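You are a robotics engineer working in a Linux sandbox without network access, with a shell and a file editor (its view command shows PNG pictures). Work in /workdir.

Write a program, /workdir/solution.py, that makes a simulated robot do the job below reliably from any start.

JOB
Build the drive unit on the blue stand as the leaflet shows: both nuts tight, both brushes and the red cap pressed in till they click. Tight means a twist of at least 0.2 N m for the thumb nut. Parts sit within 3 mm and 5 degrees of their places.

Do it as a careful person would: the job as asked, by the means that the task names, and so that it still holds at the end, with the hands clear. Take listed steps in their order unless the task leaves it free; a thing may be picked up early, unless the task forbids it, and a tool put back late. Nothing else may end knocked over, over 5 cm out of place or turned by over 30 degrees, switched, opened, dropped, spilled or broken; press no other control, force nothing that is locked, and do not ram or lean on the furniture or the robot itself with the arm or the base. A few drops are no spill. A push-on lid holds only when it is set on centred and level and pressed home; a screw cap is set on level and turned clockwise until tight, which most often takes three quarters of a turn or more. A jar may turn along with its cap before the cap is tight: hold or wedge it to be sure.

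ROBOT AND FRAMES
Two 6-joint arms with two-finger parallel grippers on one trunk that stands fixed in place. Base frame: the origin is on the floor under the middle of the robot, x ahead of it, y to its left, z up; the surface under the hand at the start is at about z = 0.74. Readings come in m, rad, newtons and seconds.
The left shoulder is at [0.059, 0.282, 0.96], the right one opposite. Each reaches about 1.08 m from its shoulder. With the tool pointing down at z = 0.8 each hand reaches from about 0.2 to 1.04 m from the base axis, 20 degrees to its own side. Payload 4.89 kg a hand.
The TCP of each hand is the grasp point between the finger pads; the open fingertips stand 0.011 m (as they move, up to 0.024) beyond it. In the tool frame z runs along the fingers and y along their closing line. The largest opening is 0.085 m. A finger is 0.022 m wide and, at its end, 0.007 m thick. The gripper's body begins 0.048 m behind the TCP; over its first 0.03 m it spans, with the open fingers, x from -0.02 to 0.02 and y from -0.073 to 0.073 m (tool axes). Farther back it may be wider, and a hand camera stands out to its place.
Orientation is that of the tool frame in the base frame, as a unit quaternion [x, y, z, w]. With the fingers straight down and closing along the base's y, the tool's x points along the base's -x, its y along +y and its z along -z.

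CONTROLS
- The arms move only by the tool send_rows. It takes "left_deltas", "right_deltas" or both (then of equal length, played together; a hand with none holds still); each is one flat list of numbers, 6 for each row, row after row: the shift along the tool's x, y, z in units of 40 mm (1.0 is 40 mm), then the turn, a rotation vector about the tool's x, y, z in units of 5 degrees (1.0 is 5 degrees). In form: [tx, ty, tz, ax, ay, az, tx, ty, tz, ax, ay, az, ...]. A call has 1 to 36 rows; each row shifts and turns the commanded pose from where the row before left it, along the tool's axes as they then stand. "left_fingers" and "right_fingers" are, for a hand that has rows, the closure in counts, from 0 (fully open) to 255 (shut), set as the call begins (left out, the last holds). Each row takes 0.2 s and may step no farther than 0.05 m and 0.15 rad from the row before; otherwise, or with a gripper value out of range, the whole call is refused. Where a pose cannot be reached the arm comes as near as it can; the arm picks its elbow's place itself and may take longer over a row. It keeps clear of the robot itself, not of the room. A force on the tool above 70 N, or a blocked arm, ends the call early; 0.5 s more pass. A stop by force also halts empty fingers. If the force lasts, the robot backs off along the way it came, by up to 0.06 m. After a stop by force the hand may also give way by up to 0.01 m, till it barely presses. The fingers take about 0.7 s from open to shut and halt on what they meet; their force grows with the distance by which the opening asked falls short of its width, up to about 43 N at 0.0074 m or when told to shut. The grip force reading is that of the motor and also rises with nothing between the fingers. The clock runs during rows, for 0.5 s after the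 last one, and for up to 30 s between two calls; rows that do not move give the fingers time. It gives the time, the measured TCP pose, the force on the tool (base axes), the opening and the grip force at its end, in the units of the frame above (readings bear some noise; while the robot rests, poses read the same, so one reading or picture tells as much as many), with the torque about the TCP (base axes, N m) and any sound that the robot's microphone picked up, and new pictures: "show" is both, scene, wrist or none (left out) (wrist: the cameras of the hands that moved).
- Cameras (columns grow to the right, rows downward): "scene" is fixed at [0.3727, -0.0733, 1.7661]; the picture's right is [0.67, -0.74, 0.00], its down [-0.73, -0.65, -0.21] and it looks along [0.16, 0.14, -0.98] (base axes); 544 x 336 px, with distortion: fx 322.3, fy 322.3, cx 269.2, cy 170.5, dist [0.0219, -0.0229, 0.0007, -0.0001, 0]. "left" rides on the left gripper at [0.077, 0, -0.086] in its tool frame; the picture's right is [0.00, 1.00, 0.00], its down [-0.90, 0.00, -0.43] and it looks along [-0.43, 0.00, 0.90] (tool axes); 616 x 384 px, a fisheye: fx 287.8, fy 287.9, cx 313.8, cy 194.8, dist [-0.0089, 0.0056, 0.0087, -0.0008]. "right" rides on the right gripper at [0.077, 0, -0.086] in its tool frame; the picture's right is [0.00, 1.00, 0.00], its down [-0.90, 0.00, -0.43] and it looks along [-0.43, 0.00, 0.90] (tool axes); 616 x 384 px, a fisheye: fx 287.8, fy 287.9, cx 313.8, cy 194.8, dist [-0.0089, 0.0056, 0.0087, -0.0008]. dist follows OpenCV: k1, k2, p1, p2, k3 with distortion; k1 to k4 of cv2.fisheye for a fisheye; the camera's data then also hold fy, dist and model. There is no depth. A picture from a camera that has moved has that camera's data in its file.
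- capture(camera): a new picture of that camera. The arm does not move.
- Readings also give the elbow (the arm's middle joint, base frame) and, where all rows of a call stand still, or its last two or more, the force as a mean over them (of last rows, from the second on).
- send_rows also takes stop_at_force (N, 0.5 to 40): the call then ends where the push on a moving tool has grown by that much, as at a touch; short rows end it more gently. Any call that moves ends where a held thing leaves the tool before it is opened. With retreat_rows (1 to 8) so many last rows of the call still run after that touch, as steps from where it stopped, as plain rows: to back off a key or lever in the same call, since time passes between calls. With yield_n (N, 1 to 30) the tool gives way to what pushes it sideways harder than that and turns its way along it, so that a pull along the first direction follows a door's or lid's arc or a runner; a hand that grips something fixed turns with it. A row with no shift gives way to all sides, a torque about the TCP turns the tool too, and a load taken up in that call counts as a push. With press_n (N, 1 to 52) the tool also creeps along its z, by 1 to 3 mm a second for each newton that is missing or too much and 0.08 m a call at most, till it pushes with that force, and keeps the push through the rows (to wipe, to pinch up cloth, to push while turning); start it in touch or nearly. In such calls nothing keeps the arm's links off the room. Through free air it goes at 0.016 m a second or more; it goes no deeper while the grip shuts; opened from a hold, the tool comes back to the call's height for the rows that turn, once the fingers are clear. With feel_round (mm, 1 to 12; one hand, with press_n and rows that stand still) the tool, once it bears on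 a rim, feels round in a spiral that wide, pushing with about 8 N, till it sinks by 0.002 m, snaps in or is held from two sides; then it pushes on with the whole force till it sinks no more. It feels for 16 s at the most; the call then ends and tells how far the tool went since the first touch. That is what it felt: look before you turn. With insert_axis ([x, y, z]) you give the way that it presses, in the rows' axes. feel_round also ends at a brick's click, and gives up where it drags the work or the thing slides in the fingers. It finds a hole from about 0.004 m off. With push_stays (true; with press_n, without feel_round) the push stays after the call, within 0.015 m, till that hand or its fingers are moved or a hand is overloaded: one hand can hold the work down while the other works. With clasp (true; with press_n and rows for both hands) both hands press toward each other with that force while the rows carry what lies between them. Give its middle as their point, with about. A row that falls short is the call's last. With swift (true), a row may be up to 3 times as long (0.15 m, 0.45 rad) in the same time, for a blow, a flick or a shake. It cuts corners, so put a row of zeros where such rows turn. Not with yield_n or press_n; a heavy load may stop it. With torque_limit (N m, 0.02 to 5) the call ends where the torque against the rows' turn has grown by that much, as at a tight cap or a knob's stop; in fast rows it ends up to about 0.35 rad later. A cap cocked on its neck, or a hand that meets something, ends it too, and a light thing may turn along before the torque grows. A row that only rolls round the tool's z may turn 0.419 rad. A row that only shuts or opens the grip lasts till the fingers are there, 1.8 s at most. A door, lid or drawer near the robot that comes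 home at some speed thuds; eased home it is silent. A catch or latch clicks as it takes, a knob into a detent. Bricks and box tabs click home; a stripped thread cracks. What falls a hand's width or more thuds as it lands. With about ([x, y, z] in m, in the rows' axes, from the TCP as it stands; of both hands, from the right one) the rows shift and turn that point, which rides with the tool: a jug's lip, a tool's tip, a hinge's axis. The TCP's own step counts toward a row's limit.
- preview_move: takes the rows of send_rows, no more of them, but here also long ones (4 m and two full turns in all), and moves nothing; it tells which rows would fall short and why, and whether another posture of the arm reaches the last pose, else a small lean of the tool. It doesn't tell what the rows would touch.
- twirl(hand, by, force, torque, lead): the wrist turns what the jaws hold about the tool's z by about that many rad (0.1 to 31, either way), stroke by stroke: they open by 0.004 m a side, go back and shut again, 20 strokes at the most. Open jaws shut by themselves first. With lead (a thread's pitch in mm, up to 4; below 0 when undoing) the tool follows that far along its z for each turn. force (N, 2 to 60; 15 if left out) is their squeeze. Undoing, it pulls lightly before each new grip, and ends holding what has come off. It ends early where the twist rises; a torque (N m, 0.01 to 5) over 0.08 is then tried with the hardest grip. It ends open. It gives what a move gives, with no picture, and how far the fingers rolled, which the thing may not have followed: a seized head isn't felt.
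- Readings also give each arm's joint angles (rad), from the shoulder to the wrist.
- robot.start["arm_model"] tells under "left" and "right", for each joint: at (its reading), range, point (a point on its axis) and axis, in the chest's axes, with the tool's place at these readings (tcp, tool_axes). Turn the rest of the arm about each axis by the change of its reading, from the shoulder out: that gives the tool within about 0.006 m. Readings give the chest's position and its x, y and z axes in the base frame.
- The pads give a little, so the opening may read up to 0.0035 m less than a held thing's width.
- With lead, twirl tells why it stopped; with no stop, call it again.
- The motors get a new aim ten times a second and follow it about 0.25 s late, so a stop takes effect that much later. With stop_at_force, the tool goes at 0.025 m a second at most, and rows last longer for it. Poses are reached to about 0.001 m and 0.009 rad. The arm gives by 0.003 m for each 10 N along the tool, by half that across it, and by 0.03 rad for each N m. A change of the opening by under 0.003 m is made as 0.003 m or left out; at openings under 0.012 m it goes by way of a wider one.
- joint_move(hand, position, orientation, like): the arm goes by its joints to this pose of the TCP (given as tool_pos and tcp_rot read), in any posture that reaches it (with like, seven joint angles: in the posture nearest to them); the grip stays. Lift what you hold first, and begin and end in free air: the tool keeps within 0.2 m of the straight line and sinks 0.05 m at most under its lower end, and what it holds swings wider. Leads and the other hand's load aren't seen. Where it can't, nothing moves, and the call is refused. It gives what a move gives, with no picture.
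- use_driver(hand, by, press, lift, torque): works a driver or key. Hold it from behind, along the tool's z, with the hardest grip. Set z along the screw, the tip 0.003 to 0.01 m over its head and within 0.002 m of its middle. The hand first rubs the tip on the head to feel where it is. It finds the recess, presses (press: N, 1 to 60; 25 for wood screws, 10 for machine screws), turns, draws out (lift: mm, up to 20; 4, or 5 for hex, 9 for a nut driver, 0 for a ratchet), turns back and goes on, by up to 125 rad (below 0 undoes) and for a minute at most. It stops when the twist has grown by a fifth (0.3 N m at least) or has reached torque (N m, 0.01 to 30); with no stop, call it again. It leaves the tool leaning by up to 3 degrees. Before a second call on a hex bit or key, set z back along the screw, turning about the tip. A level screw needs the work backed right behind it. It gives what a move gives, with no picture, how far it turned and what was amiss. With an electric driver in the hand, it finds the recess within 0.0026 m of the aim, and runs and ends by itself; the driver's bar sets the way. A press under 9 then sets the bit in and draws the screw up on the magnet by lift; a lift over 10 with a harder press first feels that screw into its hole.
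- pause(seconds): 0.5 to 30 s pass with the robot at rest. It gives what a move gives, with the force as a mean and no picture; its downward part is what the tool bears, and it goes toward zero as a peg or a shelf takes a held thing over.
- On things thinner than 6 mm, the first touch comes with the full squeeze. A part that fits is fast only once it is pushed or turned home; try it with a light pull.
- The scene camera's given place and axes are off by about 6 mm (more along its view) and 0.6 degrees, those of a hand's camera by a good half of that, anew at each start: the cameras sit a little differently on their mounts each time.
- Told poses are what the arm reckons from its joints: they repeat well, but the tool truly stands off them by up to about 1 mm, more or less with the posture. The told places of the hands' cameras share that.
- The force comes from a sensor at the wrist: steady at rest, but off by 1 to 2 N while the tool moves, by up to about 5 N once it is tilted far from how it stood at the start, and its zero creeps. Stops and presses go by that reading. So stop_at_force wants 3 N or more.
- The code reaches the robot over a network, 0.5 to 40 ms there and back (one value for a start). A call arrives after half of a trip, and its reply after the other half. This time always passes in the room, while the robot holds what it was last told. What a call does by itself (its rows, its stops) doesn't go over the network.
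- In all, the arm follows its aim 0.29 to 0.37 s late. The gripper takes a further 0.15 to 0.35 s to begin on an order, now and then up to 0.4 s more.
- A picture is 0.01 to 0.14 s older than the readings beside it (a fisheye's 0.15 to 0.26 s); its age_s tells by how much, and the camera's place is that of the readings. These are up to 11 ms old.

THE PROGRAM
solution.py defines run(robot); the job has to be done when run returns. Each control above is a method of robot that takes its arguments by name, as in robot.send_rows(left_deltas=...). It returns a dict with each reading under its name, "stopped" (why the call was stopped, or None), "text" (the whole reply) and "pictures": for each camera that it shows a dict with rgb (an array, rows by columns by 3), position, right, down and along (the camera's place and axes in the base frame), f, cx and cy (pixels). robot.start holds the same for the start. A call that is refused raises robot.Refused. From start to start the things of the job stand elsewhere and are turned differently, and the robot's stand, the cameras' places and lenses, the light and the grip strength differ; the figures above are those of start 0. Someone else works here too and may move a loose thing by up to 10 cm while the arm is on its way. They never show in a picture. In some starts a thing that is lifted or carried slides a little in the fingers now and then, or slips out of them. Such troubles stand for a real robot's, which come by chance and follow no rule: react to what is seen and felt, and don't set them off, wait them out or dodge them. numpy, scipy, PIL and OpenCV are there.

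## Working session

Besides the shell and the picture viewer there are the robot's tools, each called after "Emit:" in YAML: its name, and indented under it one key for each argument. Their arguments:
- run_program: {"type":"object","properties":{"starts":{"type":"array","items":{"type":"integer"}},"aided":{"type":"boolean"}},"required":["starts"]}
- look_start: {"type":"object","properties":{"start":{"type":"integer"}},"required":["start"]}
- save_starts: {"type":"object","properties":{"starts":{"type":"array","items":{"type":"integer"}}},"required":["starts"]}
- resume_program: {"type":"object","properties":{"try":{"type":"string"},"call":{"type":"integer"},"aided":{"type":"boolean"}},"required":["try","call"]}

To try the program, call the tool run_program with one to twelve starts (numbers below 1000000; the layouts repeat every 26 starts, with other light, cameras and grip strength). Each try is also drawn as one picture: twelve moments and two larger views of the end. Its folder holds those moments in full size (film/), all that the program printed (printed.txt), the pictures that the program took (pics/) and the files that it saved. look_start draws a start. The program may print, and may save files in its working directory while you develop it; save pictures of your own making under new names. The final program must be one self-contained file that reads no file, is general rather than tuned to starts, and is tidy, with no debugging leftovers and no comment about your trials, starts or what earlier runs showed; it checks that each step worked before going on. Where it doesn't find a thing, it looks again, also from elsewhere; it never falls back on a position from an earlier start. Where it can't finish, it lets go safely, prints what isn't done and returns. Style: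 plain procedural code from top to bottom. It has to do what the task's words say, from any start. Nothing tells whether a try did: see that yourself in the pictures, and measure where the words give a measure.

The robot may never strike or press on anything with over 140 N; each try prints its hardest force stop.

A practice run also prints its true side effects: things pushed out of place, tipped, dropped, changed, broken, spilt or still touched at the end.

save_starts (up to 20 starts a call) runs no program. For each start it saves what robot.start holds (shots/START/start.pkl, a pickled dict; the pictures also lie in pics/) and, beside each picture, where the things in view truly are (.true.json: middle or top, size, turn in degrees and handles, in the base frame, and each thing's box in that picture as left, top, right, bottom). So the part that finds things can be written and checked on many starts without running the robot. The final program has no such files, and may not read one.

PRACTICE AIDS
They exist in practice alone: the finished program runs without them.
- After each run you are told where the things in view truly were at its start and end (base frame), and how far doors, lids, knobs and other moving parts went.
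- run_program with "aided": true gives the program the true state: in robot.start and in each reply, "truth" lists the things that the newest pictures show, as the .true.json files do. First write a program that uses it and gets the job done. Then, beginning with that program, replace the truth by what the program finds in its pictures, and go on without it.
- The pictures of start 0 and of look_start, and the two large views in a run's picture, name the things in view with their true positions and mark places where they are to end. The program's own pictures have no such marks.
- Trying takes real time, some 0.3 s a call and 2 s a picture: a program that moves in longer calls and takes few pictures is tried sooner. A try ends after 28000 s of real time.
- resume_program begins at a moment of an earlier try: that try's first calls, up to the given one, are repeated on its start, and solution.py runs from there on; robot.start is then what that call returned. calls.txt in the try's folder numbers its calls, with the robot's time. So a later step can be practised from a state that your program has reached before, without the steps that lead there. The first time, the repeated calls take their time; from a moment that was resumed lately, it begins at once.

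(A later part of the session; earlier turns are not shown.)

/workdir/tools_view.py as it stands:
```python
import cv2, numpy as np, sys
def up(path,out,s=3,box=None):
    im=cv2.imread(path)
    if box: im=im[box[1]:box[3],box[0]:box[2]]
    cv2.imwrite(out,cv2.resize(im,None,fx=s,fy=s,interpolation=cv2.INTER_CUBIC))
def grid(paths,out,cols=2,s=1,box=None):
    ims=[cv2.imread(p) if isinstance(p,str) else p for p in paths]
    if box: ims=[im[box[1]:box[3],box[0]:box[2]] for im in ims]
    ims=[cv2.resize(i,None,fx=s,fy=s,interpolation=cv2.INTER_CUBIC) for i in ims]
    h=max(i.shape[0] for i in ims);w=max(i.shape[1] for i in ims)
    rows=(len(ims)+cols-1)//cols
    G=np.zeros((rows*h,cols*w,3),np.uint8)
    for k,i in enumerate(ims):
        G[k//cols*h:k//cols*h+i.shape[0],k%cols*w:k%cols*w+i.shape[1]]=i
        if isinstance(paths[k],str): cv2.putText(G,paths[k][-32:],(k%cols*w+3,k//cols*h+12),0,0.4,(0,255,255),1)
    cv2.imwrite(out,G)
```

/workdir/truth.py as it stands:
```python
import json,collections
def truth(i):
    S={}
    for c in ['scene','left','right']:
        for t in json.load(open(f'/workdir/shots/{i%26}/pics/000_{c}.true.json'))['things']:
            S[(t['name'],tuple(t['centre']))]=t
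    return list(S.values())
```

View /workdir/view/d.png

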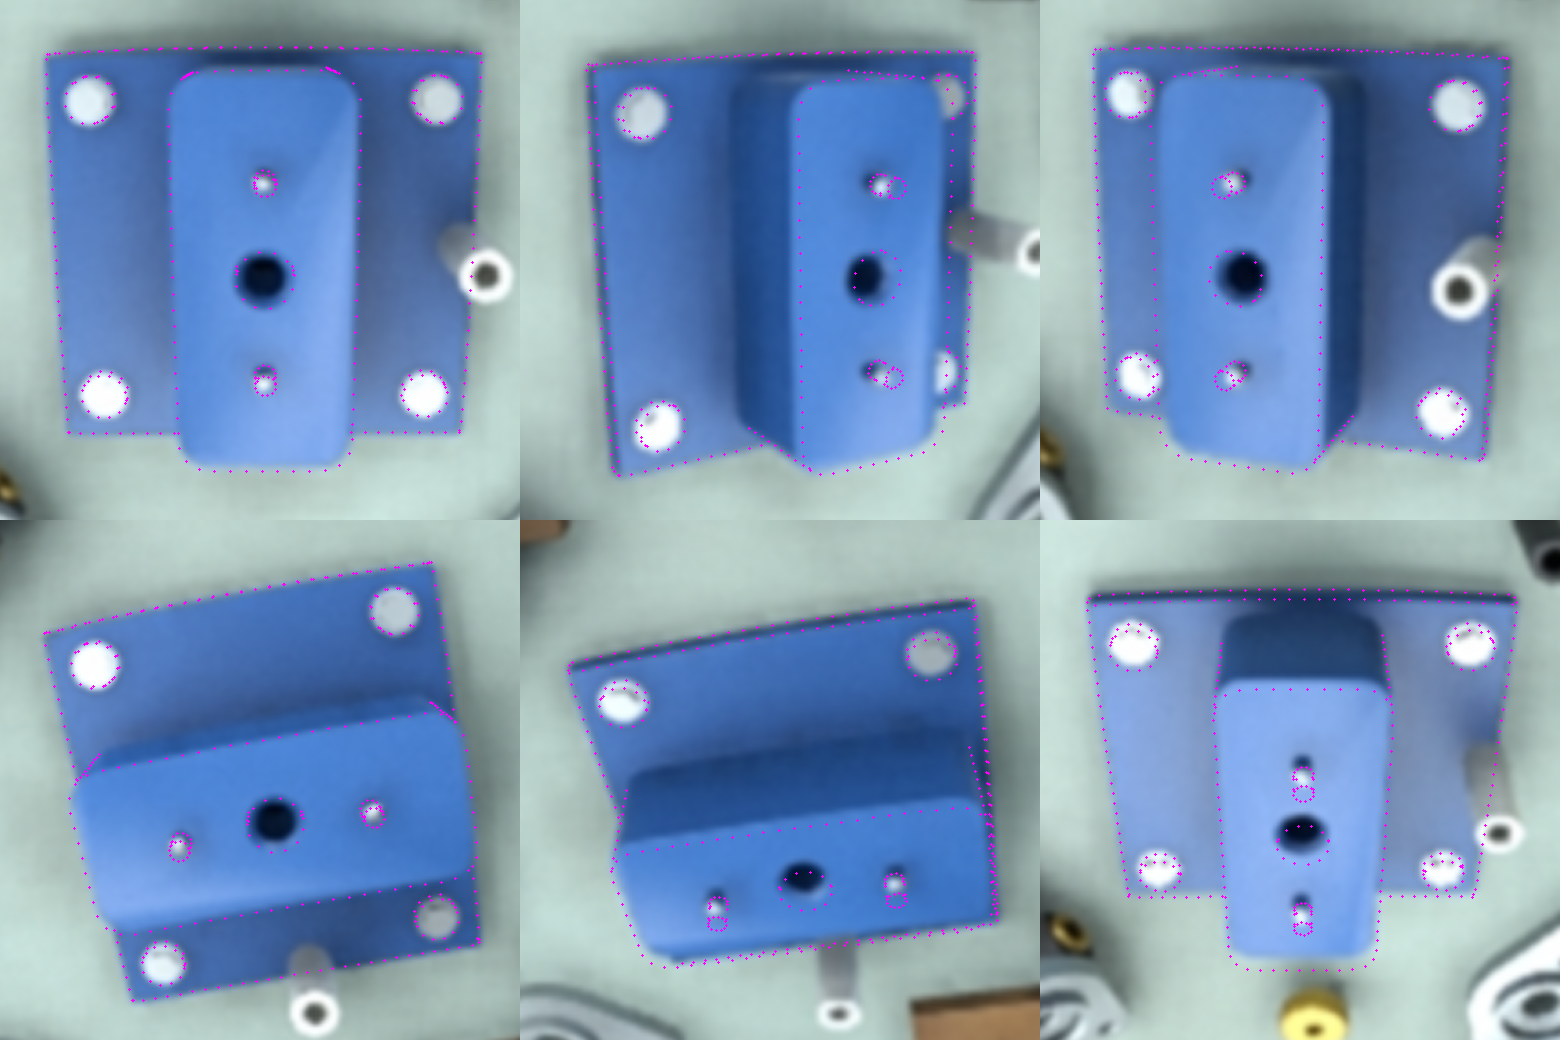

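```bash
cd /workdir && ls && cat build.sh && cat dev.py
```

```text
body.py
build.sh
cam.py
core.py
dev.py
exlib.py
pics
runs
shots
solution.py
src
start0
t1.py
tools_view.py
truth.py
view
cat /workdir/src/[0-9]*.py > /workdir/core.py
import os; os.environ['OPENBLAS_NUM_THREADS']='1'; os.system('sh /workdir/build.sh')
from core import *
import core, cam, pickle, time, glob
from truth import truth
from tools_view import grid
NAME={'end shield':'shield','field stack':'field','motor armature':'armature','brush bracket':'bracket','ball bearing':'bearing','thick washer':'washer','shaft collar':'collar','cooling fan':'fan','belt pulley':'pulley','thumb nut':'nut','carbon brush':'brush'}
def raw_views(i,mounts=None):
    "survey+calibration views; tcp reconstructed from told camera pose"
    V=[]
    for p in cam.dataset(i):
        R=cam.Rc(p)@NOMINAL_MOUNT[:3,:3].T
        v=make_view(p,p['hand'],p['position']*1000-R@NOMINAL_MOUNT[:3,3],85,mounts[p['hand']] if mounts else NOMINAL_MOUNT);v.file=p['file'];V.append(v)
    return V
def draw(view,items,s=3,box=None,others=(),margin=12,size=None):
    "items: (kind,pose); returns BGR crop with edge dots"
    P=[]
    for kind,pose in items:
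        sh=SHAPES[kind];ch=visible_edges(sh,pose,view,others,most=500);P.append(project(view,apply(pose,sh.points[ch])))
    if box is None:
        A=np.vstack([project(view,apply(p,SHAPES[k].corners)) for k,p in items]);c=(A.min(0)+A.max(0))/2;r=(A.max(0)-A.min(0)).max()/2+margin
        box=[int(x) for x in (*(c-r),*(c+r))]
    if size: s=size/max(box[2]-box[0],box[3]-box[1])
    M=np.array([[s,0,-s*box[0]],[0,s,-s*box[1]]],float)
    im=cv2.warpAffine(view.image,M,(int(s*(box[2]-box[0])),int(s*(box[3]-box[1]))),flags=cv2.INTER_CUBIC)
    im=np.clip(im,0,255).astype(np.uint8)[:,:,::-1].copy()
    for k,p in enumerate(P):
        for q in p: cv2.circle(im,(int(round((q[0]-box[0])*s)),int(round((q[1]-box[1])*s))),1 if s>2 else 0,[(255,0,255),(0,0,255),(255,255,0),(0,255,0)][k%4],-1)
    return im
def rough_stand(V):
    B=[]
    for v in V[:24]:
        im=v.image[:240];r,c=np.nonzero((im[...,2]>1.45*im[...,0]+10)&(im[...,2]>1.15*im[...,1]))
        if len(r):
            d=sight_lines(v,np.c_[c,r]);o=v.pose[:3,3];P=o+d*((755-o[2])/d[:,2:]);B.append(P[(P[:,0]<800)&(P[:,0]>450)&(abs(P[:,1]-30)<250)&(norm(P[:,:2]-o[:2])<170)])
    return np.median(np.concatenate(B),0)
```

```bash
cd /workdir && cat src/10_basics.py src/20_shapes.py src/25_parts.py
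```

```text
"""Builds the drive unit on the blue stand, in the order of its leaflet.

Lengths are in millimetres and angles in degrees. A pose is a 4 x 4 matrix in the base frame.
"""
import itertools
from types import SimpleNamespace as Record

import cv2
import numpy as np
from scipy import ndimage
from scipy.spatial import cKDTree
from scipy.spatial.transform import Rotation

cv2.setNumThreads(1)

BENCH = 740.0
HANDS = ("left", "right")
OTHER = {"left": "right", "right": "left"}
SIDE = {"left": 1, "right": -1}
X, Y, Z = np.eye(3)


# ---------------------------------------------------------------- poses

def unit(v):
    v = np.asarray(v, float)
    return v / np.maximum(np.linalg.norm(v, axis=-1, keepdims=True), 1e-9)


def norm(v):
    return np.linalg.norm(v, axis=-1)


def angle_between(a, b):
    return float(np.degrees(np.arccos(np.clip(unit(a) @ unit(b), -1, 1))))


def shift(v):
    pose = np.eye(4)
    pose[:3, 3] = v
    return pose


def turn(rotation_vector, about=(0, 0, 0)):
    pose = np.eye(4)
    pose[:3, :3] = cv2.Rodrigues(np.radians(np.asarray(rotation_vector, float)))[0]
    pose[:3, 3] = about - pose[:3, :3] @ about
    return pose


def turn_of(pose):
    return np.degrees(cv2.Rodrigues(np.ascontiguousarray(pose[:3, :3]))[0].ravel())


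def inverse(pose):
    back = np.eye(4)
    back[:3, :3] = pose[:3, :3].T
    back[:3, 3] = -pose[:3, :3].T @ pose[:3, 3]
    return back


def apply(pose, points):
    return np.asarray(points) @ pose[:3, :3].T + pose[:3, 3]


def frame(origin, z, y=None):
    """The pose at origin with the given z axis, and a y axis as near to y as can be."""
    z = unit(z)
    if y is None:
        y = Y if abs(z[1]) < 0.9 else X
    x = unit(np.cross(y, z))
    pose = shift(origin)
    pose[:3, :3] = np.column_stack([x, np.cross(z, x), z])
    return pose


def heading(degrees):
    return np.array([np.cos(np.radians(degrees)), np.sin(np.radians(degrees)), 0.0])


def between(a, b, share):
    pose = a @ turn(share * turn_of(inverse(a) @ b))
    pose[:3, 3] = a[:3, 3] + share * (b[:3, 3] - a[:3, 3])
    return pose


def thinned(count, most):
    return np.linspace(0, count - 1, min(count, most)).astype(int)


# ---------------------------------------------------------------- shapes

AIR, GREEN, WOOD, BLUE, GOLD, COPPER, RED, DARK, PALE = range(9)
VOXEL = 0.6


def circle(diameter, x=0, y=0, corners=40, start=0):
    angles = np.radians(start + np.arange(corners) * 360 / corners)
    return np.column_stack([np.cos(angles), np.sin(angles)]) * diameter / 2 + (x, y)


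def hull(*outlines):
    return cv2.convexHull(np.vstack(outlines).astype(np.float32))[:, 0].astype(float)


def box(length, width, x=0, y=0, radius=0, angle=0):
    corners = np.array([(1, 1), (-1, 1), (-1, -1), (1, -1)]) * (length / 2 - radius, width / 2 - radius) + (x, y)
    if radius:
        corners = hull(*[circle(2 * radius, *corner, corners=20) for corner in corners])
    return corners @ turn(angle * Z)[:2, :2].T


def prism(outline, low, high, colour, taper=1.0, axes=(0, 1, 2)):
    """A convex outline drawn out along the last of the axes. With the colour AIR it cuts a hole."""
    sides = np.roll(outline, -1, 0) - outline
    return Record(outline=outline, middle=outline.mean(0), sides=sides, normals=unit(sides[:, ::-1] * (1, -1)),
                  low=low, high=high, colour=colour, taper=taper, axes=axes)


def rod(diameter, low, high, colour, x=0, y=0, top=None, axes=(0, 1, 2)):
    return prism(circle(diameter, x, y), low, high, colour, (top or diameter) / diameter, axes)


def prism_scale(solid, height):
    return 1 + (solid.taper - 1) * (height - solid.low) / (solid.high - solid.low)


def paint(solids, coordinates):
    """The colour at the given x, y and z coordinates, which broadcast against each other."""
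    colours = np.zeros(np.broadcast(*coordinates).shape, np.uint8)
    for solid in solids:
        u, v, w = (coordinates[axis] for axis in solid.axes)
        planes = solid.normals / np.sum(solid.normals * (solid.outline - solid.middle), 1, keepdims=True)
        gauge = np.max(np.multiply.outer(u - solid.middle[0], planes[:, 0])
                       + np.multiply.outer(v - solid.middle[1], planes[:, 1]), -1)
        colours[gauge <= np.where((w >= solid.low) & (w <= solid.high), prism_scale(solid, w), -1)] = solid.colour
    return colours


def prism_points(solid, flat, height):
    height = np.broadcast_to(height, len(flat)).astype(float)
    flat = solid.middle + (flat - solid.middle) * prism_scale(solid, height)[:, None]
    return np.column_stack([flat, height])[:, np.argsort(solid.axes)]


def prism_normals(solid):
    slope = np.sum(solid.normals * (solid.outline - solid.middle), 1) * (1 - solid.taper) / (solid.high - solid.low)
    return unit(np.column_stack([solid.normals, slope]))[:, np.argsort(solid.axes)]


def rim_edges(solids, solid, spacing):
    """Edge samples round both ends of a prism: place, tangent, two face normals, way out, sharpness."""
    ends = np.cumsum(norm(solid.sides))
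    count = max(12, int(ends[-1] / spacing))
    along = (np.arange(count) + 0.37) * ends[-1] / count
    side = np.searchsorted(ends, along)
    flat = solid.outline[side] + solid.sides[side] * (1 - (ends[side] - along) / norm(solid.sides)[side])[:, None]
    order = np.argsort(solid.axes)
    tangent = np.column_stack([unit(solid.sides)[side], np.zeros(count)])[:, order]
    wall = prism_normals(solid)[side]
    for height, sign in ((solid.low, -1), (solid.high, 1)):
        points = prism_points(solid, flat, height)
        cap = np.tile(sign * Z[order], (count, 1))
        level = np.cross(tangent, Z[order])
        ways = np.array([np.cos(a) * level + np.sin(a) * cap for a in np.radians(np.arange(12) * 30 + 15)])
        around = paint(solids, np.moveaxis(points + 0.12 * ways, -1, 0))
        filled = np.sum(around > 0, 0)
        two_colours = around.max(0) != np.where(around > 0, around, 99).min(0)
        keep = (filled > 0) & (filled < 12) & ((filled < 6) | two_colours)
        out = unit(np.sum(ways * (around == 0)[..., None], 0))
        flip = -1 if solid.colour == AIR else 1
        yield np.column_stack([points, tangent, flip * wall, cap, out, np.ones(count)])[keep]


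def side_edges(solids, solid, spacing):
    """Edge samples along a prism's side. Those that aren't sharp count only where they form the outline."""
    count = max(1, round((solid.high - solid.low) / spacing))
    heights = solid.low + (np.arange(count) + 0.5) * (solid.high - solid.low) / count
    flat = np.tile(solid.outline, (count, 1))
    heights = np.repeat(heights, len(solid.outline))
    points = prism_points(solid, flat, heights)
    tangent = unit(prism_points(solid, flat, heights + 1) - points)
    normals = prism_normals(solid) * (-1 if solid.colour == AIR else 1)
    first, second = np.tile(normals, (count, 1)), np.tile(np.roll(normals, 1, 0), (count, 1))
    out = unit(first + second)
    keep = (paint(solids, (points + 0.2 * out).T) == AIR) & (paint(solids, (points - 0.2 * out).T) != AIR)
    return np.column_stack([points, tangent, first, second, out, np.sum(first * second, 1) < 0.8])[keep]


def make_shape(solids, spacing=2.0):
    """Voxels to tell what hides what, edge samples to fit to pictures, and coloured surface points."""
    corners = np.vstack([prism_points(solid, solid.outline, height)
                         for solid in solids if solid.colour != AIR for height in (solid.low, solid.high)])
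    low, high = corners.min(0), corners.max(0)
    origin = low - 1.5 * VOXEL
    grid = paint(solids, np.ix_(*[np.arange(a, b + 2 * VOXEL, VOXEL) for a, b in zip(origin, high)]))
    cells = np.argwhere((grid > 0) & ~ndimage.binary_erosion(grid > 0))
    cells = np.random.default_rng(0).permutation(cells)
    _, first = np.unique((cells * VOXEL // spacing) @ (1, 1e3, 1e6), return_index=True)
    cells = cells[np.sort(first)]
    edges = np.vstack([block for solid in solids
                       for block in (*rim_edges(solids, solid, spacing), side_edges(solids, solid, spacing))])
    middle = (low + high) / 2
    return Record(grid=grid, origin=origin, low=low, high=high, middle=middle, radius=norm(corners - middle).max(),
                  corners=corners, skin=origin + cells * VOXEL, colours=grid[tuple(cells.T)],
                  points=edges[:, 0:3], tangents=edges[:, 3:6], faces=(edges[:, 6:9], edges[:, 9:12]),
                  outward=edges[:, 12:15], sharp=edges[:, 15] > 0)


def colour_at(shape, points):
    cells = ((points - shape.origin) / VOXEL + 0.5).astype(np.int32)
    return shape.grid.ravel()[np.ravel_multi_index(np.moveaxis(cells, -1, 0), shape.grid.shape, mode="clip")]


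def hidden_by(shape, points, eye, first=1.0):
    """Which points the shape hides from the eye, all given in the shape's own frame."""
    ways = unit(eye - points)
    safe = np.where(np.abs(ways) < 1e-6, 1e-6, ways)
    a, b = (shape.low - points) / safe, (shape.high - points) / safe
    enter, leave = np.maximum(np.minimum(a, b).max(1), first), np.maximum(a, b).min(1)
    hidden = leave > enter
    if hidden.any():
        enter, leave = enter[hidden, None], leave[hidden, None]
        steps = enter + (leave - enter) * np.linspace(0, 1, int(np.clip((leave - enter).max() / 2, 6, 32))) ** 1.5
        hidden[hidden] = colour_at(shape, points[hidden, None] + ways[hidden, None] * steps[..., None]).any(1)
    return hidden


# ---------------------------------------------------------------- the kit

ROD = 38.0
SIDEWAYS = (1, 2, 0)
BOTH = (-1, 1)


def flange(tip):
    return hull(circle(56, corners=60), circle(tip, 0, ROD), circle(tip, 0, -ROD))


def kit_solids(v):
    """Every part with its z along the motor's axis, from its lowest face up; a brush from its tip back."""
    return {
        "stand": [prism(box(v('sw', 116), v('sl', 110)), 0, v('sp', 6), BLUE), prism(box(v('bw', 44), v('bl', 100), radius=v('br', 8)), 5, v('sh', 44), BLUE),
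                  *[rod(v('bd', 13), v('sp', 6), v('bh', 10), PALE, v('bx', 46) * a, v('by', 42) * b) for a in BOTH for b in BOTH],
                  *[rod(v('dd', 5), v('sh', 44), v('dh', 52), PALE, 0, v('dy', 24) * a) for a in BOTH],
                  rod(v('hd', 14), 8, v('sh', 44), AIR)],
        "shield": [prism(flange(22), 0, v('ep', 10), PALE), rod(v('er', 37), v('ep', 10), v('eh', 17), PALE),
                   rod(v('pd', 31), v('pz', 8), v('eh', 17), AIR), rod(v('ec', 14), 0, v('pz', 8), AIR),
                   *[rod(v('ed', 6), 0, v('ep', 10), AIR, 0, v('edy', 24) * a) for a in BOTH],
                   *[rod(v('rd', 6), v('ep', 10), v('rh', 126), PALE, 0, v('ry', 38) * a) for a in BOTH]],
        "field": [prism(flange(18), 0, v('fh', 40), DARK), rod(v('fb', 42), 0, v('fh', 40), AIR),
                  *[rod(v('fd', 7.5), 0, v('fh', 40), AIR, 0, v('fy', 38) * a) for a in BOTH],
                  *[prism(box(v('cw', 6), v('cl', 9), v('cr', 25), angle=a + b), v('fh', 40), v('ch', 45), COPPER)
                    for a in (0, 180) for b in (-36, -18, 0, 18, 36)]],
        "armature": [rod(v('ad', 10), v('a0', 0), 204, PALE), rod(v('a1d', 14), v('a1', 48), v('a2', 54), PALE),
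                     rod(v('a2d', 26), v('a2', 54), v('a3', 58), COPPER, top=v('a3d', 35)), rod(v('a3d', 35), v('a3', 58), v('a4', 66), COPPER),
                     rod(v('a4d', 39), v('a4', 66), v('a5', 96), DARK), rod(v('a3d', 35), v('a5', 96), v('a6', 103), COPPER),
                     rod(v('a3d', 35), v('a6', 103), v('a7', 107), COPPER, top=v('a2d', 26)), rod(v('a7d', 24), v('a7', 107), v('a8', 129), COPPER)],
        "bracket": [*[prism(box(v('kl', 14), v('kw', 17), v('kx', 21) * a), v('k0', 0), v('k1', 17), DARK) for a in BOTH],
                    rod(v('kr', 15), 28, 29, GOLD, 0, v('kz', 8.5), axes=SIDEWAYS), rod(v('kr', 15), -29, -28, GOLD, 0, v('kz', 8.5), axes=SIDEWAYS),
                    rod(v('kb', 9), -29, 29, AIR, 0, v('kz', 8.5), axes=SIDEWAYS),
                    prism(flange(22), v('k1', 17), v('k2', 25), PALE), rod(v('kring', 37), v('k2', 25), 32, PALE),
                    rod(v('kp', 31), v('kpz', 23), 32, AIR), rod(v('kc', 14), v('k1', 17), v('kpz', 23), AIR),
                    *[rod(v('kd', 7.5), v('k1', 17), v('k2', 25), AIR, 0, v('ky', 38) * a) for a in BOTH]],
        "bearing": [rod(30, 0, 9, PALE), rod(v('b1', 25), 0, 9, RED), rod(v('b2', 15), 0, 9, PALE), rod(v('b3', 11), 0, 9, AIR)],
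        "short sleeve": [rod(v('ssd', 13), 0, v('ssh', 27), DARK), rod(v('ssb', 7.5), 0, v('ssh', 27), AIR)],
        "long sleeve": [rod(v('lsd', 13), 0, v('lsh', 35), PALE), rod(v('lsb', 7.5), 0, v('lsh', 35), AIR)],
        "washer": [rod(v('wd', 18), 0, 2.4, PALE), rod(v('wb', 7.5), 0, 2.4, AIR)],
        "nut": [rod(v('n1', 14), 0, v('nz', 5), GOLD), rod(v('n2', 24.5), v('nz', 5), v('nh', 15), GOLD), rod(v('nb', 7), 0, v('nh', 15), AIR)],
        "brush": [prism(box(v('u0', 5.5), v('u0', 5.5)), 0, v('u1', 8), DARK), rod(v('ud', 8), v('u1', 8), v('u2', 20), GOLD),
                  prism(circle(v('uc', 16), corners=6), v('u2', 20), v('u3', 36), DARK)],
        "collar": [rod(v('cd', 18), 0, v('cH', 15), GOLD), rod(v('cb', 11), 0, v('cH', 15), AIR)],
        "fan": [rod(v('Fd', 56), 0, v('Fp', 2), GOLD), rod(v('Fh', 18), 2, 12, GOLD),
                *[prism(box(19.5, 1.5, 18.2, angle=a), 2, 12, GOLD) for a in range(0, 360, 30)], rod(v('Fb', 11), 0, 12, AIR)],
        "pulley": [rod(40, 0, v('P1', 3), PALE), rod(40, v('P1', 3), 9, PALE, top=v('Pg', 28)), rod(v('Pg', 28), 9, 18 - v('P1', 3), PALE, top=40),
                   rod(40, 18 - v('P1', 3), 18, PALE), rod(v('Pb', 11), 0, 18, AIR)],
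        "cap": [rod(v('Cd', 16), 0, v('C1', 14), RED), rod(v('Cd', 16), v('C1', 14), v('C2', 18), RED, top=v('Ct', 10)), rod(v('Cb', 10.5), 0, 12, AIR)],
    }


SHAPES = {}


def build_shapes():
    for name, solids in kit_solids(lambda k, d: d).items():
        SHAPES[name] = make_shape(solids, 4.0 if name == "stand" else 2.0)
```

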